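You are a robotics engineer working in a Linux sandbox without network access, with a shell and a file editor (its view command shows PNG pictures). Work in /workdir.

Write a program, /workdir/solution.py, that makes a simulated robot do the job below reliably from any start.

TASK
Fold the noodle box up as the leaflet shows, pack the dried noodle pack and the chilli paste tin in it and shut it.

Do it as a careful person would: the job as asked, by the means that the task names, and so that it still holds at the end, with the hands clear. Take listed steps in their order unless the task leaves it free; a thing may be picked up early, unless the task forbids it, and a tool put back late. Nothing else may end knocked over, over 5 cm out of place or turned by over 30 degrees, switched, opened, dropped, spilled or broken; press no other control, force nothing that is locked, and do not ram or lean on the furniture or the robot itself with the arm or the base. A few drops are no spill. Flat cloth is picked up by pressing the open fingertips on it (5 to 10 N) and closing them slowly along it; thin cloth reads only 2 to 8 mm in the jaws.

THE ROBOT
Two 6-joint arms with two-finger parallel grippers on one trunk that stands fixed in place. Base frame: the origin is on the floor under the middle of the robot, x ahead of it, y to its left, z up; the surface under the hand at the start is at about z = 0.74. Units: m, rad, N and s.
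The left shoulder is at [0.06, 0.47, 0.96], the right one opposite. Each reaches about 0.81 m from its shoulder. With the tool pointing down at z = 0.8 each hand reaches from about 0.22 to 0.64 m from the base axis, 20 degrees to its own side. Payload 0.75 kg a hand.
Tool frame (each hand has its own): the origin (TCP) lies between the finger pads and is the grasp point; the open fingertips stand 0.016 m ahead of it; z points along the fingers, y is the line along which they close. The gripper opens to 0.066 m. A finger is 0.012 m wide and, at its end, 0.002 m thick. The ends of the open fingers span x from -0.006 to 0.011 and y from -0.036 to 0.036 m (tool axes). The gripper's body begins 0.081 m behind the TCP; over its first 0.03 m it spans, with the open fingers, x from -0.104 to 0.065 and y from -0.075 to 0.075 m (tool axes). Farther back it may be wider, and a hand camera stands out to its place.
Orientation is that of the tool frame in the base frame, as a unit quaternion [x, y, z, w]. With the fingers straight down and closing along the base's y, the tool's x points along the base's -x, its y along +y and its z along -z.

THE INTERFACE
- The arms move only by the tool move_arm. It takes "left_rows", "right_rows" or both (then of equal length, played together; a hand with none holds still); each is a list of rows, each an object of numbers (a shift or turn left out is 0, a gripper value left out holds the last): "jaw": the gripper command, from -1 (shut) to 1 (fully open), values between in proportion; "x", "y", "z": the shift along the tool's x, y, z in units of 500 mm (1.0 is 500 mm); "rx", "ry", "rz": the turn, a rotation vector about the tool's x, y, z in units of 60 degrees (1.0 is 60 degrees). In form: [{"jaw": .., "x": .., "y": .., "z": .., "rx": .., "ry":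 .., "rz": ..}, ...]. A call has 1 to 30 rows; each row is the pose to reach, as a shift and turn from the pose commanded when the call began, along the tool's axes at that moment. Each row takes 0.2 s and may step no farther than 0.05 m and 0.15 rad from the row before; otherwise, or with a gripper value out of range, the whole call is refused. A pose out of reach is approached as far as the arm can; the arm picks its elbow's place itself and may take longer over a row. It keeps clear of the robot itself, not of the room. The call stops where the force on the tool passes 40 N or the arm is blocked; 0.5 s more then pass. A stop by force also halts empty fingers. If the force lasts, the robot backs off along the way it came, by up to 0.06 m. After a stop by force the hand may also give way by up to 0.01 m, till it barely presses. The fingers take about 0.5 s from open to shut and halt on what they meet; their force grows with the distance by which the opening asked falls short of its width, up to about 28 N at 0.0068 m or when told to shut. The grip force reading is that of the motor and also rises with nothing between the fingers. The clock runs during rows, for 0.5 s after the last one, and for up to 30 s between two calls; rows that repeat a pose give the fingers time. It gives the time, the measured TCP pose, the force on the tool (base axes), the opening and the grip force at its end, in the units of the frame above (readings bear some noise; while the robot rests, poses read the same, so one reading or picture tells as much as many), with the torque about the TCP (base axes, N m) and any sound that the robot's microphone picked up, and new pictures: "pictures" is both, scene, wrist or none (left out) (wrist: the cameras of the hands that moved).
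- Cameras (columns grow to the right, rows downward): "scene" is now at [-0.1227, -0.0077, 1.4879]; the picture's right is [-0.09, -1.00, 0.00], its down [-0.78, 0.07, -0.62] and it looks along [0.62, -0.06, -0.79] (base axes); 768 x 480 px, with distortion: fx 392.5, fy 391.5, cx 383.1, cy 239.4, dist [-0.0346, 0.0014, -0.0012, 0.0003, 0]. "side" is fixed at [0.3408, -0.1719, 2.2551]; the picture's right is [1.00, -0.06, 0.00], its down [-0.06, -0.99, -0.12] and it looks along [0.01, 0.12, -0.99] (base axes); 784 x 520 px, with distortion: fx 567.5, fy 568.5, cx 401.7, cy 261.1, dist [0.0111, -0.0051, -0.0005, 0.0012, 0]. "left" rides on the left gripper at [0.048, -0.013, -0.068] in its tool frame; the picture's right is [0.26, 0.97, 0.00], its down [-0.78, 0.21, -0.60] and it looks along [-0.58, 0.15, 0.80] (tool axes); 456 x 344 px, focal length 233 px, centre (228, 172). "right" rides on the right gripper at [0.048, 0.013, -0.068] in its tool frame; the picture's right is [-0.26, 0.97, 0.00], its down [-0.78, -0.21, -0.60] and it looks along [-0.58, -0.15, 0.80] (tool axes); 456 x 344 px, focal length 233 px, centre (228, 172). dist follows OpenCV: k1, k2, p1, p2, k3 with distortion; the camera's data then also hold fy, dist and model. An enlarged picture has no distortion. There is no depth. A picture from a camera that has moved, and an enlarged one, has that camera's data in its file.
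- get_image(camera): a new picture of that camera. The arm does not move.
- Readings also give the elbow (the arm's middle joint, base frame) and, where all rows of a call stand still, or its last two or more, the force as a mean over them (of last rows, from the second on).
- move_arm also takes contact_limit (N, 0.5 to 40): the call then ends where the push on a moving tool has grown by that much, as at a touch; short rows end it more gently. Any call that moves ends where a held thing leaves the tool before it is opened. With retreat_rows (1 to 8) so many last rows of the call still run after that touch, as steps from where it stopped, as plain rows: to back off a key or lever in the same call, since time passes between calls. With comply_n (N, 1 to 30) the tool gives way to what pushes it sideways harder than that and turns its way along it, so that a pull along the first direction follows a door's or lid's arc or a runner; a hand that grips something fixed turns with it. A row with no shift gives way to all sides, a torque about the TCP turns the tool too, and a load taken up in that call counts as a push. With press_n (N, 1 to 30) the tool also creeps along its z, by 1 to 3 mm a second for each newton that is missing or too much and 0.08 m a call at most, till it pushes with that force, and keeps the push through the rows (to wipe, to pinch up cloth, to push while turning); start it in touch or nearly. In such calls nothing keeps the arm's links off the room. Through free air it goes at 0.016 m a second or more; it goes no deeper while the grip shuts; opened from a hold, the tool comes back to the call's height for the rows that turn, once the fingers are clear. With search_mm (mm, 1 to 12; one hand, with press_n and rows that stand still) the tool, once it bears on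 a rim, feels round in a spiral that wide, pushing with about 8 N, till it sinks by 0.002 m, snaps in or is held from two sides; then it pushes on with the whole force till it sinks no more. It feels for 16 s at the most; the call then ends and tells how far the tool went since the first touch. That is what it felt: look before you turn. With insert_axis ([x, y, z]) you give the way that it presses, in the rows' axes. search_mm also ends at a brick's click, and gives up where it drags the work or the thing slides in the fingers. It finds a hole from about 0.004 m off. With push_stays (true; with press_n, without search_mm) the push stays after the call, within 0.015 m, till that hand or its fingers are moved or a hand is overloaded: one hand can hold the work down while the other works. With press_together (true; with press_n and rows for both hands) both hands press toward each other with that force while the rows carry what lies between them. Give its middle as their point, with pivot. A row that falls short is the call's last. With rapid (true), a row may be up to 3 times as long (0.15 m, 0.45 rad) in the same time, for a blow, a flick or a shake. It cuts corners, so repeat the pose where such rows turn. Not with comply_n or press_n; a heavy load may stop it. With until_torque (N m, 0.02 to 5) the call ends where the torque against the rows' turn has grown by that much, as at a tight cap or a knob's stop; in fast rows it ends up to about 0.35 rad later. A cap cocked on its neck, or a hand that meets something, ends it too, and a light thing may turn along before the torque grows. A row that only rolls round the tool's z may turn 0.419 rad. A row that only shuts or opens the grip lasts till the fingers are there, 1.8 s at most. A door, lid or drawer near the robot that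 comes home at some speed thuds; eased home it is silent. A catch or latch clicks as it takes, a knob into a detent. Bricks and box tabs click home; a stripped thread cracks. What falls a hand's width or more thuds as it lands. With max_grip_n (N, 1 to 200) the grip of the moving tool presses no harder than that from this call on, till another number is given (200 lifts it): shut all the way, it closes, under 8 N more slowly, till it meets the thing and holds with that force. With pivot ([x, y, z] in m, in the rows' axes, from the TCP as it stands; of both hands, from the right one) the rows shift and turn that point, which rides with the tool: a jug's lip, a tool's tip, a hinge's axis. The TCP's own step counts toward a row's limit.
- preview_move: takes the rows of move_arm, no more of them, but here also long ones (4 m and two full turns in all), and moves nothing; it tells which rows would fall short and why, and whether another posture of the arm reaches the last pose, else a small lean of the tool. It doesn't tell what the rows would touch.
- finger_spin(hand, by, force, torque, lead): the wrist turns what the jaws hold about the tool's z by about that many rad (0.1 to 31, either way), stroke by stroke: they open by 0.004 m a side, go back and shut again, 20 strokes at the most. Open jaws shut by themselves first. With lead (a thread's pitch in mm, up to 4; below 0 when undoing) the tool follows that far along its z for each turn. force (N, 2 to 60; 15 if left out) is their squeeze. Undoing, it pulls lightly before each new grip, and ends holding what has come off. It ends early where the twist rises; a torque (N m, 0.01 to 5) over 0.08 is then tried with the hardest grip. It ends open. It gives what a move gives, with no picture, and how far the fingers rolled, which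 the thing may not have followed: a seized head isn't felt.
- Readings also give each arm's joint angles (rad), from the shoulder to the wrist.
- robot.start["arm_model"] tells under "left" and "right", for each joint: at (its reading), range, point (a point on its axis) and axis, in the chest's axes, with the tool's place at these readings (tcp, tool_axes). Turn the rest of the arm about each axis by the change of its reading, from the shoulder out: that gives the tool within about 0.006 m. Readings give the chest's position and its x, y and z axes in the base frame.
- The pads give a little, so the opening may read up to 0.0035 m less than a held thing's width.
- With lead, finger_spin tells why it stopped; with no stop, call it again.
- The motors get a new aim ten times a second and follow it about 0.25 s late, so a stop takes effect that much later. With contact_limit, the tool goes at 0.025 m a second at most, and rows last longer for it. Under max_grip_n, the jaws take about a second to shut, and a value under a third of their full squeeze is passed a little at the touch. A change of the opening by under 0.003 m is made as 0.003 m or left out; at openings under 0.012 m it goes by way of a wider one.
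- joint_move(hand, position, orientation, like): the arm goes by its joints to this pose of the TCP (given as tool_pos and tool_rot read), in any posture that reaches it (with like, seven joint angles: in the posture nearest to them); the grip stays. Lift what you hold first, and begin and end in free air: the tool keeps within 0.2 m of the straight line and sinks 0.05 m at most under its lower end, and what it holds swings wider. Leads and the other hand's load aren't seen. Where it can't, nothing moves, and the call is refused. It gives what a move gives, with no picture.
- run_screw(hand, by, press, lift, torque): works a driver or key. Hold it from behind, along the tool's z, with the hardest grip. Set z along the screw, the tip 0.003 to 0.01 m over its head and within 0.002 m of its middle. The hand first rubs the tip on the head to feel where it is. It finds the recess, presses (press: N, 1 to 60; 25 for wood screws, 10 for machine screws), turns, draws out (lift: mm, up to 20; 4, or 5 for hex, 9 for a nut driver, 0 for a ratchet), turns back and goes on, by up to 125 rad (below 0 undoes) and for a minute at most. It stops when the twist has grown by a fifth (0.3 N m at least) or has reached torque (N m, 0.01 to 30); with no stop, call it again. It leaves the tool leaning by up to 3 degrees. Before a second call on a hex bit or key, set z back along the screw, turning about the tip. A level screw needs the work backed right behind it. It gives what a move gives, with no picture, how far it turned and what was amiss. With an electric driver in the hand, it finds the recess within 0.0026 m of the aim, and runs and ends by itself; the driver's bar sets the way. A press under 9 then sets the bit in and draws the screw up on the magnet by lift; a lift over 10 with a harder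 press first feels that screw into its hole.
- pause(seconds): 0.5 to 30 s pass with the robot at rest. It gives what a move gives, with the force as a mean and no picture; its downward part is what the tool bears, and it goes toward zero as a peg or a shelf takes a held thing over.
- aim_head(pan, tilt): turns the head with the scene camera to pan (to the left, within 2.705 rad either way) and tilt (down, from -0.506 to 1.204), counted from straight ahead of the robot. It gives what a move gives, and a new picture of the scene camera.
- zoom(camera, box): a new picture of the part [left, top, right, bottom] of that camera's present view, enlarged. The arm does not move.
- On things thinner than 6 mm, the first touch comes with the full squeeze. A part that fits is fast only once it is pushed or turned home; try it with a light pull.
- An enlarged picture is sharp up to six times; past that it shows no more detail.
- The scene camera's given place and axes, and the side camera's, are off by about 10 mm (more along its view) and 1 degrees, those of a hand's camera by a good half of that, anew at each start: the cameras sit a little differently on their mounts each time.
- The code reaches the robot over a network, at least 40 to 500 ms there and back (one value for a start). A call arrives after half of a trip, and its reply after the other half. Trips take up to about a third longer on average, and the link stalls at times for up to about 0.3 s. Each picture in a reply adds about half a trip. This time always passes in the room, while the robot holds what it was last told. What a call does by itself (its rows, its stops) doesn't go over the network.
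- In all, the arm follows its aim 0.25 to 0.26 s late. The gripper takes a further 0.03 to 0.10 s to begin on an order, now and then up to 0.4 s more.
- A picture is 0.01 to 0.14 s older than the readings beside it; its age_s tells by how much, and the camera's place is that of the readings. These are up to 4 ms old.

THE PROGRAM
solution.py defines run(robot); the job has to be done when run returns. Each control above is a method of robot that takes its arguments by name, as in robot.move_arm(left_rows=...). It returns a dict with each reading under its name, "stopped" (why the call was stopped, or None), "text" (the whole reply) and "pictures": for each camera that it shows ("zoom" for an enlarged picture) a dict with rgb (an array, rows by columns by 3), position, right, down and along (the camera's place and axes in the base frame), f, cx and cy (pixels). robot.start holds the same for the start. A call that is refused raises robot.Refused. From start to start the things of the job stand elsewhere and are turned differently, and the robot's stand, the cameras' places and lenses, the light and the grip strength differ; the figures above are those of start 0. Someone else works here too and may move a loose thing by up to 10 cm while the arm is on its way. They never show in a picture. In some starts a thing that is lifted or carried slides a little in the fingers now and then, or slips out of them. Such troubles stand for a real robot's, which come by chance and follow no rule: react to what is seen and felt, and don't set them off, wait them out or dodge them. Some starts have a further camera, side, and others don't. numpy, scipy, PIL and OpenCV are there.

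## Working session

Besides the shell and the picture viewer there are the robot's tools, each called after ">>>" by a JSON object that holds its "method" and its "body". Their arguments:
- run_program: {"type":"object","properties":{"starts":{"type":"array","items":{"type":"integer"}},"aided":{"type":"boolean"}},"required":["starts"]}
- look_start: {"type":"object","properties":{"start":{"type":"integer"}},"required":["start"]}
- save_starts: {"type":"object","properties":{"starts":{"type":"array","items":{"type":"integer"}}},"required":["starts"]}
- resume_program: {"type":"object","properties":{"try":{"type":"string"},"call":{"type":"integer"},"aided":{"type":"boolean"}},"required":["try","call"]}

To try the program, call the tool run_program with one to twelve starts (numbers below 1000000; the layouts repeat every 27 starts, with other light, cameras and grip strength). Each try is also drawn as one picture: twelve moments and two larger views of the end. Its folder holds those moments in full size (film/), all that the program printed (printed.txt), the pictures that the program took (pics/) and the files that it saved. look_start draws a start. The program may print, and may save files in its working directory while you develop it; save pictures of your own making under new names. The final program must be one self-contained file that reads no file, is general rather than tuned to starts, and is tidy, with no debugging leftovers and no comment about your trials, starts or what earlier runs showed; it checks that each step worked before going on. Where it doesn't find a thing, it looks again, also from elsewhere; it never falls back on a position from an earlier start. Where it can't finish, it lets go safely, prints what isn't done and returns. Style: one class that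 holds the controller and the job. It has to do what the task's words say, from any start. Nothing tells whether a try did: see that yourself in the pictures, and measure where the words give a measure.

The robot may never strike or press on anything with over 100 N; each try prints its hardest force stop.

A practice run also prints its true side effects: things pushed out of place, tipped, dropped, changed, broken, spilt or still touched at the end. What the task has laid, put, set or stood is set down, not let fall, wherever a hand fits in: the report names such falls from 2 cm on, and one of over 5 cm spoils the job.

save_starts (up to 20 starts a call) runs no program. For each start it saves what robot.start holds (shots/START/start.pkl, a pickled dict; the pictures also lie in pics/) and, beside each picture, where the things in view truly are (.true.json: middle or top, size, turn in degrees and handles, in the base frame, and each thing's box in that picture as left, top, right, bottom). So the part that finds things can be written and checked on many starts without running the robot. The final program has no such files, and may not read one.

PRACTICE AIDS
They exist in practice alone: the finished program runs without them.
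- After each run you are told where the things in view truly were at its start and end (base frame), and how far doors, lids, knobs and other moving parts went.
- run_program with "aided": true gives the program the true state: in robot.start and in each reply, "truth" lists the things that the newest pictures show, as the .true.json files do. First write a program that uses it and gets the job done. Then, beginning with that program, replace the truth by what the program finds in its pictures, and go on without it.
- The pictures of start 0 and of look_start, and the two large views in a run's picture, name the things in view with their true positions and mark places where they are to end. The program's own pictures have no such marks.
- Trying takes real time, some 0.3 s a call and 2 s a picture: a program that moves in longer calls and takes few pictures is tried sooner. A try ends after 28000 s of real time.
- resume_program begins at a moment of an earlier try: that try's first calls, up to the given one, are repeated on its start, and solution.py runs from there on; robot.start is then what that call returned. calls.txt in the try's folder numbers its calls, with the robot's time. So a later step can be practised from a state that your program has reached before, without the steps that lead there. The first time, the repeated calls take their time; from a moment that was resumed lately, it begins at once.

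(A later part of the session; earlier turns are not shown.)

```bash
cd /workdir && cmp solution.py dev/solution_082.py && echo same && ls runs/084_start241 runs/084_start241/film && sed -n 280,305p runs/084_start241/calls.txt | cut -c1-260 && cat runs/084_start241/printed.txt | head -30
```

```text
same
runs/084_start241:
calls.txt
film
film.png
pics
printed.txt
solution.py

runs/084_start241/film:
00_0s.png
01_44s.png
02_79s.png
03_119s.png
04_190s.png
05_283s.png
06_453s.png
07_598s.png
08_706s.png
09_752s.png
10_791s.png
11_886s.png
280 705.6 s move_arm
281 705.8 s get_image
282 709.6 s move_arm
283 709.9 s zoom
284 713.6 s move_arm
285 717.1 s move_arm
286 719.7 s move_arm
287 723.0 s move_arm
288 723.3 s zoom
289 724.9 s get_image
290 729.7 s move_arm
291 731.1 s move_arm
292 733.7 s move_arm
293 735.8 s move_arm
294 737.3 s joint_move
295 738.2 s joint_move
296 738.5 s zoom
297 740.2 s get_image
298 740.6 s get_image
299 747.5 s move_arm
300 749.8 s move_arm
301 751.8 s move_arm
302 752.1 s get_image
303 752.6 s zoom
304 758.7 s move_arm
305 759.0 s get_image
While packing the noodles: a move ended early: stopped in row 19 (left hand): the force on the tool passed its limit at 40 N (the readings are from after the stop); the commanded pose is now the measured one
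The box is folded, packed and shut.
```

```bash
cd /workdir && wc -l src/*.py solution.py && grep -n "def " src/e_job.py
```

```text
   258 src/a_model.py
   187 src/b_view.py
   368 src/c_move.py
    87 src/d_track.py
   718 src/e_job.py
   105 src/z_dev.py
  1618 solution.py
  3341 total
3:    def work_place(self, aside):
8:    def bring_to(self, aside):
20:    def track_to(self, goal, point):
26:    def drag_blank(self, goal):
50:    def wall_grip(self, tilt=0.0, force=0.0, gap=0.0, z=8, **more):
55:    def take_wall(self):
60:    def leave_wall(self):
63:    def slide_tray(self, goal):
73:    def hold_down(self, hand, x, y, gap=OPEN, force=13, lean=42):
83:    def prise(self, edge, out, axes, length, top):
96:        def finger(point, **more):
99:        def swung(height, lead=1.0, **more):
117:    def side_attitude(self, side):
124:    def side_finger(self, side, angle, reach=45.0, **more):
129:    def lift_near_side(self):
142:    def lift_far_side(self):
146:        def pinch(angle, gap=0.0, z=20, **more):
159:    def fold_side(self, side, furthest):
178:    def raise_side(self, side):
203:    def fold_ear(self, hand, side, end, furthest):
207:        def pinch(angle, gap=0, z=44, aside=0.0, **more):
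221:    def fold_ears(self, end):
240:    def raise_front(self, x=-5):
244:        def chain(wall, top, inner, along):
248:        def bend(wall, top, inner, below, lean, force, gap=OPEN):
252:        def pinch(wall, slope, lean, force=0.0, gap=0, **more):
278:    def roll_front(self):
282:        def jaws(outer, inner, **more):
287:        def rolled(top, inner, lean, force):
292:        def closed(gap, z, force=0.0):
314:    def fold_front(self):
336:    def tongue_grip(self, wall, slope, gap=0.0, back=0.0, **more):
342:    def get_under(self, outside, under):
350:    def fold_tongue(self):
360:    def raise_back(self, x=52):
364:        def under(angle, radius, **more):
373:    def raise_lid(self):
392:    def on_lid(self, wall, lid, radius, **more):
398:    def guide(self, y, z, force=0.0, **more):
404:    def tuck_tongue(self):
425:    def press_lid(self):
427:        def press(y, z, force=0.0, **more):
436:    def leave_lid(self):
441:    def is_shut(self):
450:    def shut(self):
464:    def views_of_table(self):
475:    def find_item(self, item):
484:    def spot_near(self, view, item, place, lifted=0.0):
489:    def spot_below(self, hand, item, place, within):
497:    def hand_for(self, place):
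500:    def in_box(self, place):
504:    def lies_on_lid(self, place):
508:    def leans_on_box(self, item, place):
512:    def choose_grip(self, item, place, goals, rim=0.0):
516:        def best(places, grip, lowest, obstacles):
536:    def pick_up(self, hand, item, place, goals, rim):
561:    def carry(self, item, place, goals, rim=0.0):
591:    def set_down(self, hand):
596:    def draw_out(self, item, place):
608:    def in_the_way(self, item, place):
616:    def put_aside(self, item, place):
626:    def clear_work_place(self):
637:    def places_in_box(self, item):
644:    def free_box(self, item):
655:    def pack(self, item):
676:    def stages(self):
690:    def recover(self, creases):
701:    def run(self):
717:def run(robot):
```

```bash
cd /workdir && sed -n 464,718p src/e_job.py
```

```text
    def views_of_table(self):
        """Ever more laborious looks at the table: ahead, to either side, and down on the box from each hand."""
        yield self.look_round()
        yield from [self.turn_head(pan, tilt) for pan, tilt in ((0.6, 0.85), (-0.6, 0.85), self.gaze)]
        for hand in HANDS:
            tip = np.array([self.box[0] - 0.03, self.box[1] + 0.05 * SIDE[hand], TABLE_Z + 0.22])
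            self.move({hand: [dict(at=tip, axes=self.within_reach(hand, tip, attitude(0, 0, 90 * SIDE[hand]))), dict(rows=2)]})
            view = self.hand_view(hand)
            self.rest(hand)
            yield view

    def find_item(self, item):
        """Looks for an item on the table and in the box; returns its (x, y, turn)."""
        z = TABLE_Z + (item.size[2] - item.patch[2] / 2) * MM
        for view in self.views_of_table():
            place = spot_item(view, item, z, (0.15, 0.66, -0.7, 0.7))
            if place is not None:
                return place
        raise RuntimeError(f'the {item.name} is nowhere to be seen')

    def spot_near(self, view, item, place, lifted=0.0):
        """Where a view shows the item near this place, or None."""
        area = (place[0] - 0.13, place[0] + 0.13, place[1] - 0.13, place[1] + 0.13)
        return spot_item(view, item, TABLE_Z + lifted + (item.size[2] - 1) * MM, area)

    def spot_below(self, hand, item, place, within):
        """Where the hand's camera shows the item. After a miss the next grip is chosen so that it looks from elsewhere."""
        seen = self.spot_near(self.hand_view(hand), item, place)
        if seen is None or np.linalg.norm((seen - place)[:2]) > within:
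            self.poor_attitudes.append(self.aim[hand][1])
            raise RuntimeError(f'the {item.name} is not where it was seen')
        return seen

    def hand_for(self, place):
        return self.front_hand if self.in_box(place) else 'left' if place[1] > self.box[1] else 'right'

    def in_box(self, place):
        x, y, _ = self.local(on_table(place))
        return self.folds['inner'] > 75 and abs(x) < 88 and -57 < y < 75

    def lies_on_lid(self, place):
        x, y, _ = self.local(on_table(place))
        return self.folds['inner'] > 75 and abs(x) < 88 and 75 <= y < 200

    def leans_on_box(self, item, place):
        reach = np.array([91, 61]) + item.size[1] / 2 + 5
        return not self.in_box(place) and any((abs(self.local(p)[:2]) < reach).all() for p in spine(item, place))

    def choose_grip(self, item, place, goals, rim=0.0):
        """The least awkward grip that serves at the item's place and at one of the goals (x, y, turn) behind a rim.

        Returns the hand's attitudes there and the goal, or None."""
        def best(places, grip, lowest, obstacles):
            options = []
            for x, y, turn in places:
                tip, axes = on_table((x, y), GRIP_HEIGHT), rot_z(turn) @ grip
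                cost = max(self.strain(hand, tip + lift * UP, axes) for lift in (0, 0.1))
                cost += sum(np.linalg.norm(to_vector(axes.T @ poor)) < 11 * DEG for poor in self.poor_attitudes)
                clear = (HAND_BODY @ axes[2]).min() / MM + GRIP_HEIGHT > lowest and not in_open_hand((obstacles - tip) @ axes)
                options.append((cost if clear else np.inf, axes, (x, y, turn)))
            return min(options, key=lambda option: option[0])

        hand, edges, grips = self.hand_for(place), edge_points(self.panel_poses()), []
        for lean in range(0, 41, 4):
            for spin in (0, 180):
                take = best([place + [0, 0, turn * DEG] for turn in item.turns], attitude(0, lean, spin), 10,
                            edges[:0] if self.lies_on_lid(place) else edges[edges[:, 2] > TABLE_Z + 0.03])
                put = best(goals, attitude(0, lean, spin), rim + 6, edges[:0])
                grips.append((take[0] + put[0] + 0.03 * lean, take[1], put[1], put[2]))
        cost, *grip = min(grips, key=lambda option: option[0])
        return grip if np.isfinite(cost) else None

    def pick_up(self, hand, item, place, goals, rim):
        """Homes in on the item with the hand's camera and grips it; returns the attitude and place to set it down."""
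        for looks in range(5):
            grip = self.choose_grip(item, place, goals, rim)
            if not grip or self.hand_for(place) != hand:
                raise RuntimeError(f'the {item.name} is out of reach')
            tip, axes = on_table(place, GRIP_HEIGHT), grip[0]
            high = tip + 0.19 * UP
            self.move({hand: [dict(at=high, axes=self.within_reach(hand, high, axes))] * (looks == 0) +
                       [dict(at=tip - 0.075 * axes[:, 2], axes=axes, gap=OPEN), dict(rows=3)]})
            aimed, place = place, self.spot_below(hand, item, place, np.inf)
            turn = wrap(2 * (place[2] - aimed[2])) / 2
            if np.linalg.norm((place - aimed)[:2]) < 0.008 and abs(turn) < 8 * DEG:
                break
        tip, axes, extra = on_table(place, GRIP_HEIGHT), rot_z(turn) @ axes, np.zeros(3)
        for height in (0.03, 0.024):
            self.move({hand: [dict(at=tip + extra - height * axes[:, 2], axes=axes, rows=3), dict(rows=2)]})
            extra += 0.7 * (tip - height * axes[:, 2] - self.pose(hand)[0])
        self.spot_below(hand, item, place, 0.012)
        self.move({hand: [dict(at=tip + extra, rows=4), dict(rows=2)]})
        self.move({hand: [dict(gap=0, rows=6)]}, max_grip_n=15)
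        if min(abs(self.opening(hand) - side) for side in item.size[1:]) > 5:
            raise RuntimeError(f'the fingers missed the {item.name}')
        return grip[1:]

    def carry(self, item, place, goals, rim=0.0):
        """Carries an item to one of the goals, low over the table or over the rim of the box, and sets it down."""
        hand = self.hand_for(place)
        axes, goal = self.pick_up(hand, item, place, goals, rim)
        width, down = self.opening(hand), on_table(goal, GRIP_HEIGHT + 2 * (rim > 0))
        entry = down + self.frame() @ [0, *item.entry] * MM if rim else down + 0.018 * UP
        over, height, across = np.array([*entry[:2], down[2] + (rim + 30) * MM]), rim + 38, []
        if hand == self.back_hand and (rim or self.lies_on_lid(place)):
            height = (self.card_corners()[:, 2].max() - TABLE_Z) / MM + 40
            across = [dict(at=self.at(0, 170, height), axes=axes), dict(at=self.at(0, 50, 150))] if rim else []
        try:
            self.move({hand: [dict(self.rise(hand, 25), rows=3), self.rise(hand, height)] + across +
                       [dict(at=over, axes=axes), dict(rows=2)]}, carrying=True)
            if self.opening(hand) < width - 10:
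                raise RuntimeError(f'the {item.name} has slipped')
            tip = self.pose(hand)[0]
            held = self.spot_near(self.hand_view(hand), item, tip, tip[2] - TABLE_Z - GRIP_HEIGHT * MM)
            slid = np.zeros(3) if held is None else np.clip(held - tip, -0.02, 0.02)
            extra = (0.7 * (over - tip) - slid) * [1, 1, 0]
            self.move({hand: [dict(at=over + extra), dict(at=entry + extra, rows=6),
                              dict(at=[*(down + extra)[:2], entry[2]], rows=4),
                              dict(at=down + extra, push=[0, 0, -2], rows=6), dict(rows=2)]}, carrying=True)
        except RuntimeError:
            if self.opening(hand) > width - 10:
                self.set_down(hand)
            raise
        self.move({hand: [dict(gap=width + 7, rows=3), dict(at=down + extra + 0.025 * UP, push=[0, 0, 0], rows=3),
                          dict(at=over)] + across[::-1]}, max_grip_n=200)
        self.rest(hand)

    def set_down(self, hand):
        """Lowers what a hand still holds until it meets whatever is below it."""
        with suppress(RuntimeError):
            self.move({hand: [dict(at=on_table(self.pose(hand)[0], GRIP_HEIGHT))]}, carrying=True, contact_limit=12)

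    def draw_out(self, item, place):
        """Presses the fingertips on an item that the hand has no room to grip, and slides it off the stand or the box."""
        hand, top = self.hand_for(place), on_table(place, item.size[2])
        heading = 0 if place[0] < 0.28 else 90 * SIDE[hand]
        out = rot_z(heading * DEG)[:, 0]
        axes = min((attitude(heading, -30, spin) for spin in (heading, heading + 180)),
                   key=lambda axes: self.strain(hand, top, axes))
        self.move({hand: [dict(at=top - 0.15 * axes[:, 2], axes=axes, gap=12), dict(at=top - 0.012 * axes[:, 2]),
                          dict(at=top, push=-5 * UP, rows=4), dict(at=top + 0.11 * out, push=2 * out - 5 * UP, rows=14)]})
        self.let_up(hand)
        self.rest(hand)

    def in_the_way(self, item, place):
        """Whether an item at this place would meet the sliding blank, or the hand that works on the lid's end."""
        hull = cv2.convexHull(np.array(OUTLINE, np.float32))
        boxes = self.track_to(self.work_place(SIDES_ASIDE), (0, 100))[::3]
        boxes += [self.work_place(aside) for aside in range(-70, SIDES_ASIDE + 30, 20)]
        return any(cv2.pointPolygonTest(hull, tuple(((point - self.at(0, 0, 0, box)) @ self.frame(box) / MM)[:2]), True)
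                   > -0.7 * item.size[1] - 12 for box in boxes for point in spine(item, place))

    def put_aside(self, item, place):
        """Moves an item to free table beside the box."""
        spots = [(x, y * SIDE[self.hand_for(place)], 0) for y in (0.44, 0.48, 0.52) for x in (0.42, 0.46)]
        x, y, _ = next((spot for spot in spots if not self.in_the_way(item, spot)), spots[-1])
        goals = [(x, y, turn * DEG) for turn in item.turns]
        if self.choose_grip(item, place, goals):
            self.carry(item, place, goals)
        else:
            self.draw_out(item, place)

    def clear_work_place(self):
        """Moves the goods aside where they lie on the blank or in the way of the work."""
        self.observe()
        for item in (PACK, TIN):
            place = self.find_item(item)
            if self.in_the_way(item, place):
                self.put_aside(item, place)
                if self.in_the_way(item, self.find_item(item)):
                    raise RuntimeError(f'the {item.name} is still in the way')
        self.observe()

    def places_in_box(self, item):
        """The noodles go along the back and the tin in front of them, unless they have slipped to the front."""
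        x, y = item.place
        if item is TIN and self.local(on_table(self.find_item(PACK)))[1] < 0:
            y = PACK.place[1]
        return [(*self.at(x, y)[:2], self.box[2] + heading * DEG) for heading in item.headings]

    def free_box(self, item):
        """Takes an item away that has slipped onto the lid, which tips the tray up, or against a wall."""
        place = self.find_item(item)
        if self.lies_on_lid(place):
            self.put_aside(item, place)
        elif self.leans_on_box(item, place):
            self.draw_out(item, place)
        else:
            return
        self.observe({'back': 43, 'lid': 0})

    def pack(self, item):
        """Lays an item in the box. One that has slipped into it is set right if the fingers fit round it."""
        self.free_box(item)
        self.bring_to(PACKING_ASIDE)
        goals, place = self.places_in_box(item), self.find_item(item)
        for _ in range(3):
            if not self.in_box(place) and not self.choose_grip(item, place, goals, RIM):
                self.put_aside(item, place)
                place = self.find_item(item)
        self.check_unmoved()
        try:
            self.carry(item, place, goals, RIM)
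        except RuntimeError:
            if not self.in_box(place):
                raise
            self.withdraw()
        self.observe()
        if not self.in_box(self.find_item(item)):
            raise RuntimeError(f'the {item.name} does not lie in the box')

    # ------------------------------------------------------------ the job
    def stages(self):
        """The steps in order: what each is called, what it does and which creases it moves."""
        return [('finding the blank', self.calibrate, ()),
                ('clearing the work place', self.clear_work_place, ()),
                ('standing the near side up', lambda: self.raise_side(1), ('side+',)),
                ('standing the far side up', lambda: self.raise_side(-1), ('side+', 'side-')),
                ('folding in the front ears', lambda: self.fold_ears(-1), ('front ear+', 'front ear-')),
                ('folding in the back ears', lambda: self.fold_ears(1), ('back ear+', 'back ear-')),
                ('rolling the front wall over', self.fold_front, ('front', 'top', 'inner')),
                ('raising the back wall and the lid', self.raise_lid, ('back', 'lid', 'tongue')),
                ('packing the noodles', lambda: self.pack(PACK), ('back', 'lid')),
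                ('packing the tin', lambda: self.pack(TIN), ('back', 'lid')),
                ('shutting the lid', self.shut, ())]

    def recover(self, creases):
        """Takes the hands away after a step has gone wrong, and looks how things stand."""
        for _ in range(3):
            try:
                self.withdraw()
                if self.found_at:
                    self.observe({name: self.folds[name] for name in creases})
                return
            except (RuntimeError, ValueError) as trouble:
                print('While drawing back:', trouble)

    def run(self):
        stages = self.stages()
        for index, (name, stage, creases) in enumerate(stages):
            for _ in range(4):
                try:
                    stage()
                    break
                except (RuntimeError, ValueError) as trouble:
                    print(f'While {name}: {trouble}')
                    self.recover(creases)
            else:
                print('Not done:', ', '.join(name for name, *_ in stages[index:]))
                return
        print('The box is folded, packed and shut.')


def run(robot):
    NoodleBoxJob(robot).run()
```

```bash
cd /workdir && ls runs/084_start241/pics | grep png | awk -F_ '$1>=320 && $1<=350' ; cat src/z_dev.py | head -110
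```

```text
324_zoom.png
329_scene.png
331_zoom.png
336_zoom.png
337_scene.png
344_zoom.png
345_scene.png
346_scene.png
350_scene.png


# ================================================================ development only
import pickle, sys, copy, base64, time
np.set_printoptions(precision=4,suppress=True,linewidth=170)
NAMES={'side-':'left side','side+':'right side','front ear-':'left front ear','front ear+':'right front ear','back ear-':'left back ear','back ear+':'right back ear','front':'front wall','top':'wall top','inner':'inner wall','back':'back wall','lid':'lid','tongue':'lid tongue'}
SHORT={'side-':'S-','side+':'S+','front ear-':'F-','front ear+':'F+','back ear-':'B-','back ear+':'B+','front':'FW','top':'WT','inner':'IW','back':'BW','lid':'LID','tongue':'TG'}
class Dev(NoodleBoxJob):
    use_truth=True; first=0; last=99; once=False
    def __init__(s,robot):
        s.truth={}; s.n=0; s.T=np.zeros(3); s.records=[]; s.zooms=0; s.old={}; s.logf=open('log.txt','a')
        for t in robot.start.get('truth') or []: s.truth[t['name']]=t
        super().__init__(robot)
    def log(s,*a,loud=False):
        print(*a,file=s.logf,flush=True)
        if loud: print(*a)
    def call(s,control,**a):
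        r=super().call(control,**a); s.n+=1; s.zooms+=control=='zoom'
        for t in r.get('truth') or []: s.truth[t['name']]=t
        for l in r.get('text','').split('\n'):
            if l and control in('move_arm','joint_move','pause') and not l.startswith(('clock','left_','right_','chest','head pan','stops so','left joints allow','right joints allow')) and 'times; it has' not in l: s.log('   TXT',s.n,l[:200])
        return r
    def true_box(s):
        t=s.truth; b=t['noodle box']; c=np.array(b['centre'][:2]); yaw=b['yaw']*DEG
        if 'noodle box left side' in t and 'noodle box right side' in t:
            d=np.array(t['noodle box right side']['pivot'])-t['noodle box left side']['pivot']; y2=np.arctan2(d[1],d[0])
            if abs(wrap(y2-yaw))<0.8*DEG: yaw+=np.clip(wrap(y2-yaw),-.5*DEG,.5*DEG)
        return np.array([*c,yaw])
    def mapped(s,t): return np.array([*(rot_z(s.T[2])[:2,:2]@t[:2]+s.T[:2]),t[2]+s.T[2]])
    def now(s,n):
        if s.mirror<0: n=n.translate(str.maketrans('+-','-+'))
        return s.truth.get('noodle box '+NAMES[n],{}).get('now',0)
    def angles(s):
        o=[]
        for k,v in SHORT.items():
            a=s.now(k)
            if abs(a-s.old.get(k,0))>1.2: o.append(f"{v}={a:.{int(abs(a)<5)}f}"); s.old[k]=a
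        return ' '.join(o)
    def calibrate(s):
        super().calibrate()
        s.log('cal mirror',s.mirror); [s.log((s.arm_error[h]*1000).round(0)) for h in HANDS]
        if s.truth:
            t=s.true_box(); a=wrap(s.box[2]-t[2]); s.T=np.array([*(s.box[:2]-rot_z(a)[:2,:2]@t[:2]),a]); s.log('cal vs truth',((s.box-t)[:2]*1000).round(1),round(a/DEG,2))
    def move(s,ways,**o):
        try: super().move(ways,**o)
        finally:
            f=getattr(s,"frame_up",sys._getframe(1)); t=f"[{s.n}] {f.f_code.co_name}:{f.f_lineno}"
            for h in ways:
                p=s.local(s.pose(h)[0]); e=p-s.local(s.aim[h][0])
                t+=f" {h[0]} {p[0]:.0f} {p[1]:.0f} {p[2]:.1f} e {e[0]:.0f} {e[1]:.0f} {e[2]:.0f} g{s.opening(h):.0f}"
            if s.truth and s.found_at:
                b=s.mapped(s.true_box()); d=s.local(np.array([*b[:2],TABLE_Z])); tl=s.truth['noodle box']['tilt']
                t+=f" |box {d[0]:.0f} {d[1]:.0f} {wrap(b[2]-s.box[2])/DEG:.1f}"+(f" tilt {tl}" if tl else '')+' '+s.angles()
            s.log(t,'F',*[f"{np.linalg.norm(s.reading[h+'_contact_force']):.0f}" for h in HANDS])
    def measure(s,view,expected):
        s.quality=super().measure(view,expected); return s.quality
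    def look_at(s,points,margin):
        s.last_view=super().look_at(points,margin); return s.last_view
    def observe(s,expected=None):
        before=s.box.copy(); prior=dict(s.folds); f=sys._getframe(1); t0=time.process_time()
        if s.use_truth:
            s.folds.update(expected or {}); s.look_at(s.card_corners(),0.04)
        else:
            try: super().observe(expected)
            except RuntimeError: s.log(f"[{s.n}] OBS FAILED {f.f_code.co_name}:{f.f_lineno}",s.quality,expected); raise
        t=f"[{s.n}] OBS {f.f_code.co_name}:{f.f_lineno} {time.process_time()-t0:.1f}s"
        if s.truth:
            b=s.mapped(s.true_box()); A={k:s.now(k) for k in NAMES}; v=copy.copy(s.last_view); v.image=v.warmth=v.light=v.hidden=None
            s.records.append(dict(zoom=s.zooms,n=s.n,view=v.__dict__,before=before,prior=prior,expected=expected,box=b,folds=A,mirror=s.mirror,white=None,gains=s.gains,tag=f.f_code.co_name,tilt=s.truth['noodle box']['tilt']))
            pickle.dump(s.records,open('records.pkl','wb'))
            if s.use_truth:
                s.box=b; s.folds.update({k:A[k] for k in expected or {}})
            d=s.local(np.array([*b[:2],TABLE_Z])); t+=f" err {d[0]:.1f} {d[1]:.1f} {wrap(b[2]-s.box[2])/DEG:.1f} "+' '.join(f"{SHORT[k]}={s.folds[k]:.0f}({A[k]:.0f})" for k in expected or {})
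        else: t+=' '+' '.join(f"{SHORT[k]}={s.folds[k]:.0f}" for k in expected or {})
        s.log(t,f"moved {np.linalg.norm((s.box-before)[:2])*1000:.0f}",'q%.2f'%getattr(s,'quality',0))
    def item_error(s,item,p):
        if p is None or item.name not in s.truth: return p
        t=s.truth[item.name]; q=s.mapped(np.array([*t['centre'][:2],t['yaw']*DEG]))
        return f"at {s.local(on_table(p))[:2].round(0)} err {((p-q)[:2]*1000).round(1)} {wrap(2*(p[2]-q[2]))/2/DEG*(item is PACK):.1f} z {t['centre'][2]} tilt {t['tilt']}"
    def find_item(s,item):
        p=super().find_item(item); s.log(f'[{s.n}] find',item.name,s.item_error(item,p)); return p
    def spot_near(s,view,item,place,lifted=0.0):
        p=super().spot_near(view,item,place,lifted); s.log(f'[{s.n}] close',item.name,s.item_error(item,p),'held %s'%((p-place)[:2]*1000).round(0) if lifted and p is not None else ''); return p
    def stages(s):
        def wrapped(i,name,f):
            def g():
                s.log(f'[{s.n}] STAGE {i} {name}'); s.save(i); f()
                if s.truth and i in(7,): print(f'[{s.n}]',i,' '.join(f"{SHORT[k]}={s.now(k):.0f}" for k in {3:['side+','side-'],5:['side+','side-','front ear+','front ear-','back ear+','back ear-'],6:['front','top','inner'],7:['back','lid','tongue'],10:list(SHORT)}[i]))
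            return g
        return [(n,wrapped(i,n,f),c) for i,(n,f,c) in enumerate(super().stages()) if s.first<=i<=s.last]
    def recover(s,c):
        s.log('RECOVER',sys.exc_info()[1]); super().recover(c)
        if s.once: raise KeyboardInterrupt
    def save(s,name):
        if s.scene is None: return
        d={k:v for k,v in s.__dict__.items() if k not in ('robot','reading','logf','records','last_view','zooms','first','last','use_truth','once','plan','frame_up','now_doing')}
        v=copy.copy(s.scene); v.image=np.zeros(v.image.shape[:2]+(0,)); v.warmth=v.light=v.hidden=None; d['scene']=v
        pickle.dump(d,open(f'state_{name}_{s.n}.pkl','wb'))
    def load(s,blob):
        d=pickle.loads(base64.b64decode(blob)); d['old']={}; s.__dict__.update(d)
def run(robot):
    s=Dev(robot)
    if BLOB: s.load(BLOB)
    s.__dict__.update(OPTIONS)
    with suppress(KeyboardInterrupt): s.run()
```

View /workdir/runs/084_start241/pics/329_scene.png

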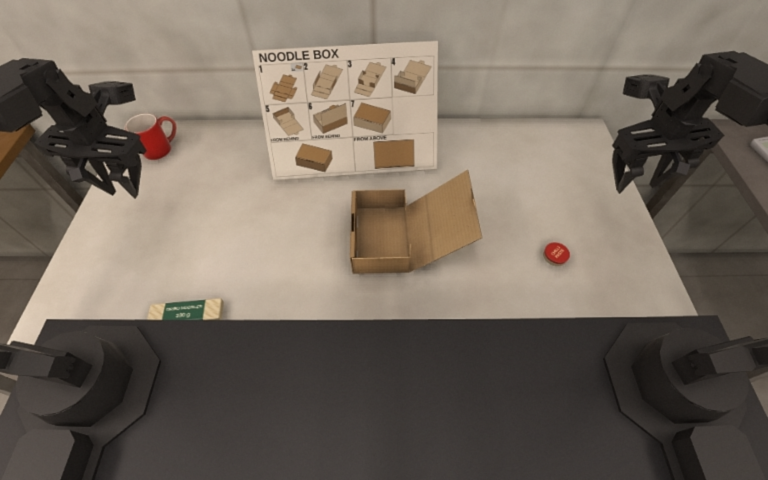

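View /workdir/runs/084_start241/pics/337_scene.png

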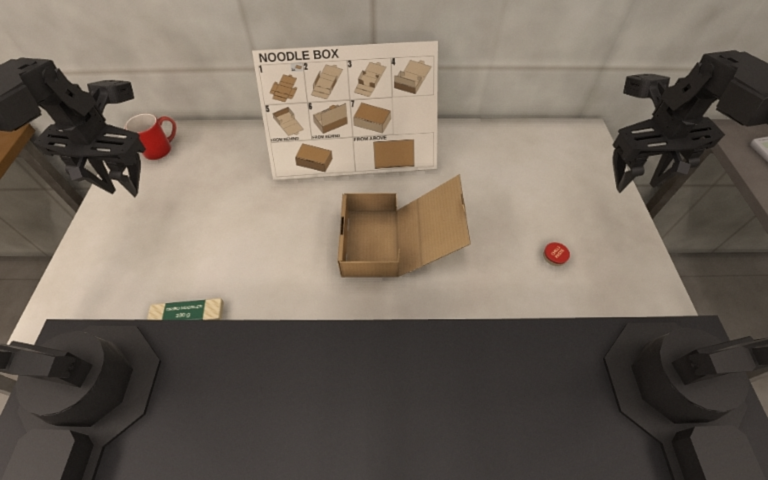

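```bash
cd /workdir && cat src/c_move.py
```

```text
class NoodleBoxJob:
    """The controller and the job. A step that goes wrong raises RuntimeError and is tried again."""

    def __init__(self, robot):
        self.robot = robot
        self.reading = robot.start
        self.arm_error = {h: np.zeros(len(ARM_SPREAD)) for h in HANDS}
        self.head_error = np.zeros(6)
        self.scene = self.gaze = self.found_at = None
        self.gains = {camera: np.ones(3) for camera in (None, *HANDS)}
        self.poor_attitudes = []
        self.aim, self.sent, self.slack, self.push = {}, {}, {}, {}
        self.jaw = {h: 1.0 for h in HANDS}
        for hand in HANDS:
            self.take_over(hand)
        self.box = np.zeros(3)
        self.folds = {name: 0.0 for name in PANELS if name != 'floor'}
        self.mirror = 1
        self.front_hand, self.back_hand = HANDS
        self.clicks = 0

    # ------------------------------------------------------------ moving
    def read_pose(self, hand):
        axes = Rotation.from_quat(self.reading[hand + '_tool_rot']).as_matrix()
        return np.array(self.reading[hand + '_tool_pos']) + axes @ TIP, axes

    def joints(self, hand):
        return inverse(hand, *self.read_pose(hand))[0]

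    def pose(self, hand):
        """Where the fingertips truly are."""
        return true_pose(hand, self.joints(hand), self.arm_error[hand])

    def opening(self, hand):
        return self.reading[hand + '_grip_width'] / MM

    def slacken(self, hand):
        """Aims at where the hand is, so that its joints rest in their friction and press on nothing."""
        self.aim[hand], self.slack[hand], self.push[hand] = self.pose(hand), np.zeros(6), np.zeros(3)

    def take_over(self, hand):
        """Starts from where the hand is; at rest the robot holds it there against its weight."""
        self.slacken(hand)
        self.sent[hand] = self.command_for(hand, *self.aim[hand], np.zeros(3))

    def call(self, control, **arguments):
        try:
            reply = getattr(self.robot, control)(**arguments)
        except self.robot.Refused as refusal:
            for hand in HANDS:
                self.take_over(hand)
            raise RuntimeError(f'the robot refused {control}: {refusal}') from refusal
        if 'left_tool_pos' in reply:
            self.reading = reply
        self.clicks += sum(line.count('click') for line in re.findall(r'heard:.*', reply['text']))
        return reply

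    def command_for(self, hand, tip, axes, push, ease=1.0):
        """The pose to command so that the soft, rubbing arm comes to this pose and pushes with this force.

        With ease below 1 a joint takes up only that share of its dead band in one row."""
        q = inverse(hand, tip, axes)[0]
        jacobian = forward(hand, q)[2]
        moved = 10 * (q - inverse(hand, *self.aim[hand])[0]) + 2 * jacobian.T @ (push - self.push[hand]) / STIFFNESS
        moved = np.clip(moved, -2 * ease * FRICTION, 2 * ease * FRICTION)
        self.slack[hand] = np.clip(self.slack[hand] + moved, -FRICTION, FRICTION)
        self.aim[hand], self.push[hand] = (tip, axes), push
        lead = self.slack[hand] + SAG * jacobian[2] + jacobian.T @ push / STIFFNESS
        return forward(hand, np.clip(joints_for(hand, tip, axes, self.arm_error[hand]) + lead, *JOINT_RANGE))[:2]

    def steps_along(self, hand, way, step=0.03, turn=0.11):
        """Splits waypoints (dicts of at, axes, gap, push, rows, ease) into steps of one row each."""
        (tip, axes), push, steps = self.aim[hand], self.push[hand], []
        for point in way:
            to_tip, to_axes = np.array(point.get('at', tip), float), point.get('axes', axes)
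            to_push = np.array(point.get('push', push), float)
            roll = inverse(hand, to_tip, to_axes)[0][5] - inverse(hand, tip, axes)[0][5]
            roll *= -SIDE[hand] * (abs(roll) > 1.5)          # a long roll goes the way that the wrist allows
            swing = to_vector(axes.T @ to_axes @ rot_z(-roll))
            count = int(np.ceil(max(np.linalg.norm(to_tip - tip) / step, np.linalg.norm(swing + roll * UP) / turn,
                                    point.get('rows', 1)) - 1e-6))
            for s in np.arange(1, count + 1) / count:
                steps.append((point.get('gap'), tip + (to_tip - tip) * s, axes @ from_vector(swing * s) @ rot_z(roll * s),
                              push + (to_push - push) * s, point.get('ease', 1.0)))
            tip, axes, push = to_tip, to_axes, to_push
        return steps

    def move(self, ways, carrying=False, **options):
        """Plays waypoints for one or both hands.

        Card that shifts between the fingers may end a call as a lost load would; the move then goes on."""
        steps = {h: self.steps_along(h, way) for h, way in ways.items()}
        goals = []
        for i in range(max(len(own) for own in steps.values())):
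            goals.append({})
            for hand, own in steps.items():
                gap, *pose = own[min(i, len(own) - 1)]
                self.jaw[hand] = self.jaw[hand] if gap is None else min(2 * gap / OPEN - 1, 1.0)
                goals[-1][hand] = (*self.command_for(hand, *pose), self.jaw[hand])
        for _ in range(5):
            why, goals = self.play(goals, options)
            if not why:
                return
            if carrying or 'left the tool' not in why:
                break
            idle = {h: (*self.sent[h], self.jaw[h]) for h in HANDS if h not in goals[0]}
            goals = [{**idle, **goal} for goal in [goals[0]] + goals]
            for hand in HANDS:
                q = self.joints(hand)
                self.sent[hand] = forward(hand, q + SAG * forward(hand, q)[2][2])[:2]
        pushes = {h: self.push[h] for h in HANDS if h not in ways}
        for hand in HANDS if self.reading['stopped'] else ways:
            self.take_over(hand)
        self.push.update(pushes)              # a hand that held the work down takes its push up again
        raise RuntimeError('a move ended early: ' + (self.reading['stopped'] or 'a pose is out of reach'))

    def play(self, goals, options):
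        """Sends commanded poses as rows that keep to the step limits; returns why it stopped, and the poses left."""
        poses, last = [], self.sent
        for goal in goals:
            swing = {h: to_vector(last[h][1].T @ goal[h][1]) for h in goal}
            parts = int(np.ceil(max(max(np.linalg.norm(goal[h][0] - last[h][0]) / 0.046,
                                        np.linalg.norm(swing[h]) / 0.145, 1) for h in goal)))
            poses += [{h: (last[h][0] + (goal[h][0] - last[h][0]) * s, last[h][1] @ from_vector(swing[h] * s), goal[h][2])
                       for h in goal} for s in np.arange(1, parts + 1) / parts]
            last = goal
        for first in range(0, len(poses), 30):
            rows = {h + '_rows': self.rows_for(h, [pose[h] for pose in poses[first:first + 30]]) for h in poses[0]}
            reply = self.call('move_arm', **rows, **options)
            if reply['stopped'] or 'out of reach' in reply['text']:
                row = re.search(r'stopped in row (\d+)', reply['text'])
                return reply['text'], poses[min(first + (int(row[1]) - 1 if row else 29), len(poses) - 1):]
        return None, []

    def rows_for(self, hand, poses):
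        start, start_axes = self.sent[hand]
        rows = []
        for tip, axes, jaw in poses:
            shift = start_axes.T @ ((tip - axes @ TIP) - (start - start_axes @ TIP)) / 0.5
            turn = to_vector(start_axes.T @ axes) / (60 * DEG)
            rows.append(dict(zip(('x', 'y', 'z', 'rx', 'ry', 'rz', 'jaw'), map(float, (*shift, *turn, jaw)))))
        self.sent[hand] = poses[-1][:2]
        return rows

    def jump(self, hand, tip, axes):
        """Goes to a pose in free air by the joints, which also fixes the arm's posture and commanded pose."""
        tip, axes = self.sent[hand] = self.command_for(hand, tip, axes, np.zeros(3))
        like = np.insert(inverse(hand, tip, axes)[0], 2, 0.0)
        self.call('joint_move', hand=hand, position=(tip - axes @ TIP).tolist(),
                  orientation=Rotation.from_matrix(axes).as_quat().tolist(), like=like.tolist())

    @staticmethod
    def rest_pose(hand):
        return np.array([0.33, 0.42 * SIDE[hand], 1.0]), attitude(0, 0, -10 * SIDE[hand])

    def rise(self, hand, height):
        """A waypoint straight above the hand's aim, at least height mm over the table."""
        tip = self.aim[hand][0]
        return dict(at=[tip[0], tip[1], max(tip[2], TABLE_Z + height * MM)], push=[0, 0, 0])

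    def rest(self, *hands):
        """Takes hands that are clear of the card out of the head camera's way."""
        ways = {h: [dict(zip(('at', 'axes'), self.rest_pose(h)), push=[0, 0, 0])] for h in hands
                if np.linalg.norm(self.aim[h][0] - self.rest_pose(h)[0]) > 0.02}
        if ways:
            self.move(ways)

    def let_up(self, *hands):
        """Eases fingertips off what they press on and lifts them."""
        self.move({h: [dict(at=self.pose(h)[0], push=[0, 0, -1], rows=3),
                       dict(at=self.pose(h)[0] + 0.01 * UP, push=[0, 0, 0], rows=2),
                       dict(at=self.pose(h)[0] + 0.1 * UP)] for h in hands})

    def withdraw(self):
        """Lets go of whatever the hands hold and takes them away; the one that holds the work down leaves last."""
        first, last = sorted(HANDS, key=lambda h: np.linalg.norm(self.push[h]))
        self.move({last: [dict(rows=3)]})
        for hand in (first, last):
            tip, axes = self.pose(hand)
            if np.linalg.norm(tip - self.rest_pose(hand)[0]) > 0.03:
                back = tip - 0.04 * axes[:, 2]
                self.move({hand: [dict(at=tip, axes=axes, push=[0, 0, 0], gap=self.opening(hand) + 10, rows=4),
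                                  dict(at=back, rows=4)]}, max_grip_n=200)
                self.move({hand: [dict(gap=OPEN, rows=2), self.rise(hand, 130)]})
            self.jump(hand, *self.rest_pose(hand))

    @staticmethod
    def within_reach(hand, tip, axes, reach=0.572):
        """An attitude leant outward as far as need be for the arm to reach this point without straightening."""
        across = unit(np.cross(tip - shoulder(hand), UP))
        for lean in np.arange(0, 40) * DEG:
            if inverse(hand, tip, rot(across, lean) @ axes)[1] < reach:
                break
        return rot(across, lean) @ axes

    @staticmethod
    def strain(hand, tip, axes):
        """How awkward a pose is for the arm: infinite where it is out of range or meets the robot's stand."""
        q, stretch = inverse(hand, tip, axes)
        body = tip + HAND_BODY @ axes.T
        if (stretch > 0.578 or not 0.2 < q[4] < 2.1 or abs(q[5]) > 2.9
                or np.any((body[:, 0] < STAND[0]) & (body[:, 2] < STAND[1]))
                or np.linalg.norm((body - shoulder(hand))[:, :2], axis=1).min() < 0.1):
            return np.inf
        return 0.1 * q[5] ** 2 + 0.3 * q[3] ** 2 + 2 * max(0.6 - q[4], 0) + 50 * max(stretch - 0.565, 0)

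    # ------------------------------------------------------------ the box's frame
    def frame(self, box=None):
        """The box's axes; its x is mirrored where need be, so that it points toward the robot."""
        return rot_z((self.box if box is None else box)[2]) * [self.mirror, 1, 1]

    def at(self, x, y, z=0.0, box=None):
        """A point given in mm in the box's frame (z from the table), in the base frame."""
        box = self.box if box is None else box
        return on_table(box) + self.frame(box) @ np.array([x, y, z]) * MM

    def local(self, point):
        return (point - self.at(0, 0)) @ self.frame() / MM

    def tool(self, spin, toward_x=0.0, toward_y=0.0):
        """A tool attitude in the box's frame: pointing down, leant toward x and y, its -x facing spin (degrees)."""
        roll, pitch = rot_y(-toward_x * DEG), rot_x(toward_y * DEG)
        lean = pitch @ roll if abs(np.sin(spin * DEG)) < 0.7 else roll @ pitch
        return self.frame() @ lean @ attitude(0, 0, spin) * [1, self.mirror, 1]

    def finger_offset(self, axes, gap, toward):
        """From the middle of the fingertips to the lowest pad corner of the finger that lies toward (x, y)."""
        side = np.sign(axes[:, 1] @ self.frame() @ [*toward, 0])
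        return axes @ [np.clip(-axes[2, 0] * 10, -1, 1) * 5.5, side * gap / 2, 0] * MM

    def finger(self, point, axes, gap=OPEN, toward=(0, 0), push=(0, 0, 0), **more):
        """A waypoint for one finger at a point of the box's frame, the jaws gap mm apart."""
        return dict(at=self.at(*point) - self.finger_offset(axes, gap, toward), axes=axes, gap=gap,
                    push=self.frame() @ push, **more)

    def finger_place(self, hand, gap=OPEN, toward=(0, 0)):
        tip, axes = self.pose(hand)
        return self.local(tip + self.finger_offset(axes, gap, toward))

    # ------------------------------------------------------------ the cameras
    def head_view(self, picture):
        view = make_view(picture, self.gains[None])
        view.told = view.origin, view.axes
        view.origin, view.axes = self.camera_place(view)
        return view

    def look_round(self):
        self.scene = self.head_view(self.call('get_image', camera='scene')['pictures']['scene'])
        return self.scene

    def turn_head(self, pan, tilt):
        self.scene = self.head_view(self.call('aim_head', pan=pan, tilt=tilt)['pictures']['scene'])
        return self.scene

    def look_at(self, points, margin):
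        """An enlarged picture by the head's camera of these points and a margin (m) round them."""
        size = np.array(self.scene.image.shape[1::-1])
        pixels = project(self.scene, np.atleast_2d(points))
        spare = margin / np.linalg.norm(np.mean(np.atleast_2d(points), 0) - self.scene.origin) * self.scene.focal[0]
        half = np.clip(((np.ptp(pixels, axis=0) / 2 + spare) / size).max(), 1 / 12, 1 / 2) * size
        middle = np.clip((pixels.min(0) + pixels.max(0)) / 2, half, size - half)
        box = [int(v) for v in (*(middle - half), *(middle + half))]
        return self.head_view(self.call('zoom', camera='scene', box=box)['pictures']['zoom'])

    def hand_view(self, hand):
        view = make_view(self.call('get_image', camera=hand)['pictures'][hand], self.gains[hand])
        tip, axes = self.read_pose(hand)
        view.hand, view.joints = hand, self.joints(hand)
        view.told = axes.T @ (view.origin - tip), axes.T @ view.axes
        view.origin, view.axes = self.camera_place(view)
        return view

    def balance(self, view):
        """Takes the colour cast and the brightness of the view's camera out of its further pictures."""
        self.gains[view.hand] *= GREY / table_colour(view)

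    def camera_place(self, view):
        """Where the camera of a view truly was."""
        if not view.hand:
            return shifted(*view.told, self.head_error)
        tip, axes = true_pose(view.hand, view.joints, self.arm_error[view.hand])
        origin, own_axes = shifted(*view.told, self.arm_error[view.hand][6:12])
        return tip + axes @ origin, axes @ own_axes

    # ------------------------------------------------------------ calibrating on the flat blank
    def over_blank(self, origin, axes):
        """A pose in the frame of the flat blank."""
        return (origin - self.at(0, 0)) @ rot_z(self.box[2]), rot_z(-self.box[2]) @ axes

    def fit_calibration(self, views, rough):
        """Fits the blank's place and the errors of arms and cameras to the views; returns those that agree with it."""
        sights, start = [], self.box
        for view in views:
            place = self.over_blank(*self.camera_place(view))
            sight = sight_flat(view, turn_onto_flat(view, place), 16) if rough else sight_flat(view, place, 6)
            sights += [(view, *sight)] if sight else []

        def misses(scaled):
            self.box, self.head_error = start + scaled[:3] * [0.03, 0.03, 0.1], scaled[3:9] * HEAD_SPREAD
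            self.arm_error = dict(zip(HANDS, scaled[9:].reshape(2, -1) * ARM_SPREAD))
            out = [scaled]
            for view, (seen_origin, seen_axes), weight in sights:
                origin, axes = self.over_blank(*self.camera_place(view))
                miss = weight @ np.r_[origin - seen_origin, to_vector(axes @ seen_axes.T)]
                out.append(miss / (1 + miss @ miss / 30) ** 0.3)
            return np.concatenate(out)

        best = least_squares(misses, np.zeros(9 + 2 * len(ARM_SPREAD)), max_nfev=15).x
        sizes = np.linalg.norm(misses(best)[len(best):].reshape(-1, 6), axis=1)
        return [view for (view, *_), size in zip(sights, sizes) if size < 5]

    def viewpoints(self, view, count):
        """Poses over the blank that differ much in every joint, from which the view's hand camera sees much of it."""
        hand, random, found = view.hand, np.random.default_rng(0), []
        outline = FLAT_POINTS[::4] @ rot_z(self.box[2]).T + self.at(0, 0)
        for _ in range(4000):
            tip = random.uniform([0.28, -0.05, 0.11], [0.5, 0.3, 0.2]) * [1, SIDE[hand], 1] + [0, self.box[1], TABLE_Z]
            axes = attitude(*random.uniform([0, 0, 0], [360, 45, 360]))
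            x, y = project(view, outline, (tip + axes @ view.told[0], axes @ view.told[1])).T / view.centre[:, None] - 1
            seen = np.mean((abs(x) < 0.95) & (abs(y) < 0.95) & ((y < -0.35) | (abs(x) < 0.3)))
            q, body = inverse(hand, tip, axes)[0], tip + HAND_BODY @ axes.T
            if seen > 0.35 and self.strain(hand, tip, axes) < 2 and q[4] > 0.35 and body[:, 0].max() < 0.57:
                found.append((q, tip, axes))
        if len(found) < count:
            raise RuntimeError('the blank lies out of reach')
        joints = np.array([q for q, _, _ in found])
        joints, chosen = joints / joints.std(0), [0]
        while len(chosen) < count:
            chosen.append(np.linalg.norm(joints[:, None] - joints[chosen], axis=2).min(1).argmax())
        return [found[i][1:] for i in sorted(chosen, key=lambda i: joints[i, 5])]

    def find_blank(self):
        """Looks for the flat blank, straight ahead first, then to either side."""
        for self.gaze in ((0, 0.95), (0.4, 0.9), (-0.4, 0.9), (0, 0.7)):
            self.turn_head(*self.gaze)
            if self.search_box(180) > 0.45:
                self.balance(self.scene)
                return
        raise RuntimeError('the flat blank is nowhere to be seen')

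    def calibrate(self):
        """Finds the blank, and from its edges in all three cameras where the hands and cameras truly are."""
        for hand in HANDS:
            self.jump(hand, *self.rest_pose(hand))
        self.find_blank()
        outline = np.array([self.at(*corner) for corner in OUTLINE])
        views = [self.look_at(outline, 0.03)]
        for hand in HANDS:
            first = self.hand_view(hand)
            self.balance(first)
            for pose in self.viewpoints(first, 12):
                self.jump(hand, *pose)
                self.call('pause', seconds=0.5)
                views.append(self.hand_view(hand))
            self.jump(hand, *self.rest_pose(hand))
        views.append(self.look_at(outline, 0.03))
        self.fit_calibration(views, rough=True)
        agreed = [view.hand for view in self.fit_calibration(views, rough=False)]
        if agreed.count(None) < 2 or min(agreed.count(h) for h in HANDS) < 9:
            raise RuntimeError('the views of the blank do not agree')
        for hand in HANDS:
            self.aim[hand] = self.pose(hand)
        self.look_round()
        self.mirror = 1 if np.cos(self.box[2]) < 0 else -1
        self.front_hand, self.back_hand = HANDS[::self.mirror]
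        self.found_at = self.box[0]
```

```bash
cd /workdir && grep -l "draw_out" runs/*/log.txt 2>/dev/null | tail -30; echo; for f in $(grep -l "draw_out" runs/*/log.txt | tail -12); do echo $f; grep -B1 -A2 "draw_out" $f | cut -c1-200 | head -8; done; cat tools/mk.sh
```

```text
runs/061_start81/log.txt
runs/061_start82/log.txt
runs/061_start95/log.txt
runs/063_start123/log.txt
runs/063_start138/log.txt
runs/064_start160/log.txt

runs/061_start81/log.txt
[319] find dried noodle pack at [ -3. 148.] err [ 7.8 -0. ] -0.2 z 0.751 tilt 0
[321] draw_out:1453 l -3 260 23.5 e -0 2 4 g13 |box 1 116 0.1 tilt 36 BW=36 F 9 1
[322] let_up:602 l -4 260 125.0 e -1 0 2 g13 |box 1 116 0.1 tilt 36  F 5 1
[323] rest:598 l 83 442 260.7 e 2 0 1 g13 |box 1 116 0.1 tilt 36  F 6 1
[324] find dried noodle pack at [ -4. 257.] err [9.  1.8] -0.2 z 0.751 tilt 0
[326] draw_out:1453 l -3 367 23.6 e 0 1 5 g13 |box 3 220 -0.2 tilt 35  F 10 1
[327] let_up:602 l -2 366 124.1 e 1 -1 0 g13 |box 3 220 -0.2 tilt 35  F 5 0
[328] rest:598 l 82 443 260.4 e 1 1 0 g13 |box 3 220 -0.2 tilt 35  F 6 1
runs/061_start82/log.txt
[309] find dried noodle pack at [-64. -65.] err [60.3  8.4] -0.3 z 0.814 tilt 2
[311] draw_out:1453 l -66 -179 22.2 e -2 -4 3 g13 |box 12 37 -4.1 BW=42 F 10 0
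[312] let_up:602 l -65 -180 122.6 e 1 -1 0 g13 |box 12 37 -4.1  F 6 1
[313] rest:598 l 81 -397 261.8 e 0 0 2 g13 |box 12 37 -4.1  F 8 0
runs/061_start95/log.txt
[313] find dried noodle pack at [  38. -532.] err [3.9 7.5] 2.0 z 0.749 tilt 0
[315] draw_out:1453 l 37 -640 21.3 e -1 2 2 g12 |box 0 1 -0.1  F 20 2
[316] let_up:602 l 36 -639 119.7 e -0 1 -2 g12 |box 0 1 -0.1  F 4 1
[317] rest:598 l 80 -397 259.3 e 1 -1 -1 g12 |box 0 1 -0.1  F 4 1
runs/063_start123/log.txt
[368] find dried noodle pack at [  15. -108.] err [6.3 1.9] -0.4 z 0.749 tilt 0
[370] draw_out:1476 l 16 -221 21.1 e 1 -2 2 g12 |box -0 1 0.1  F 8 1
[371] let_up:608 l 15 -220 123.0 e -1 1 2 g12 |box -0 1 0.1  F 6 1
[372] rest:604 l 82 -397 261.4 e 0 1 1 g12 |box -0 1 0.1  F 7 0
runs/063_start138/log.txt
[328] find dried noodle pack at [ -29. -131.] err [33.8 13.4] 21.3 z 0.784 tilt 28
[330] draw_out:1476 l -32 -244 21.3 e -1 -3 2 g13 |box -1 30 2.1 BW=42 F 8 2
[331] let_up:608 l -35 -243 123.2 e -3 2 2 g13 |box -1 30 2.1  F 5 0
[332] rest:604 l 73 -404 259.9 e 1 0 -0 g13 |box -1 30 2.1  F 6 1
runs/064_start160/log.txt
[304] find dried noodle pack at [ 177. -375.] err [4.4 4.5] 0.1 z 0.749 tilt 0
[305] draw_out:1476 l 68 -378 12.8 e 0 -2 -6 g12 |box 0 -0 -0.0  F 7 2
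[306] let_up:608 l 69 -378 110.5 e 2 -1 -2 g12 |box 0 -0 -0.0  F 5 3
[307] rest:604 l 82 -397 259.2 e 0 -1 -1 g12 |box 0 -0 -0.0  F 6 3
#!/bin/bash
# mk.sh final | mk.sh 'dict(options)' [state.pkl] [extra.py]
cd /workdir; cat src/a_model.py src/b_view.py src/c_move.py src/d_track.py src/e_job.py > tmp/job.py; cp tmp/job.py solution.py
if [ "$1" != final ]; then
  cat src/z_dev.py >> solution.py; echo "OPTIONS=$1" >> solution.py
  if [ -n "$2" ]; then echo "BLOB='$(base64 -w0 $2)'" >> solution.py; else echo "BLOB=None" >> solution.py; fi
  if [ -n "$3" ]; then cat $3 >> solution.py; fi
fi
python3 -m py_compile solution.py
```

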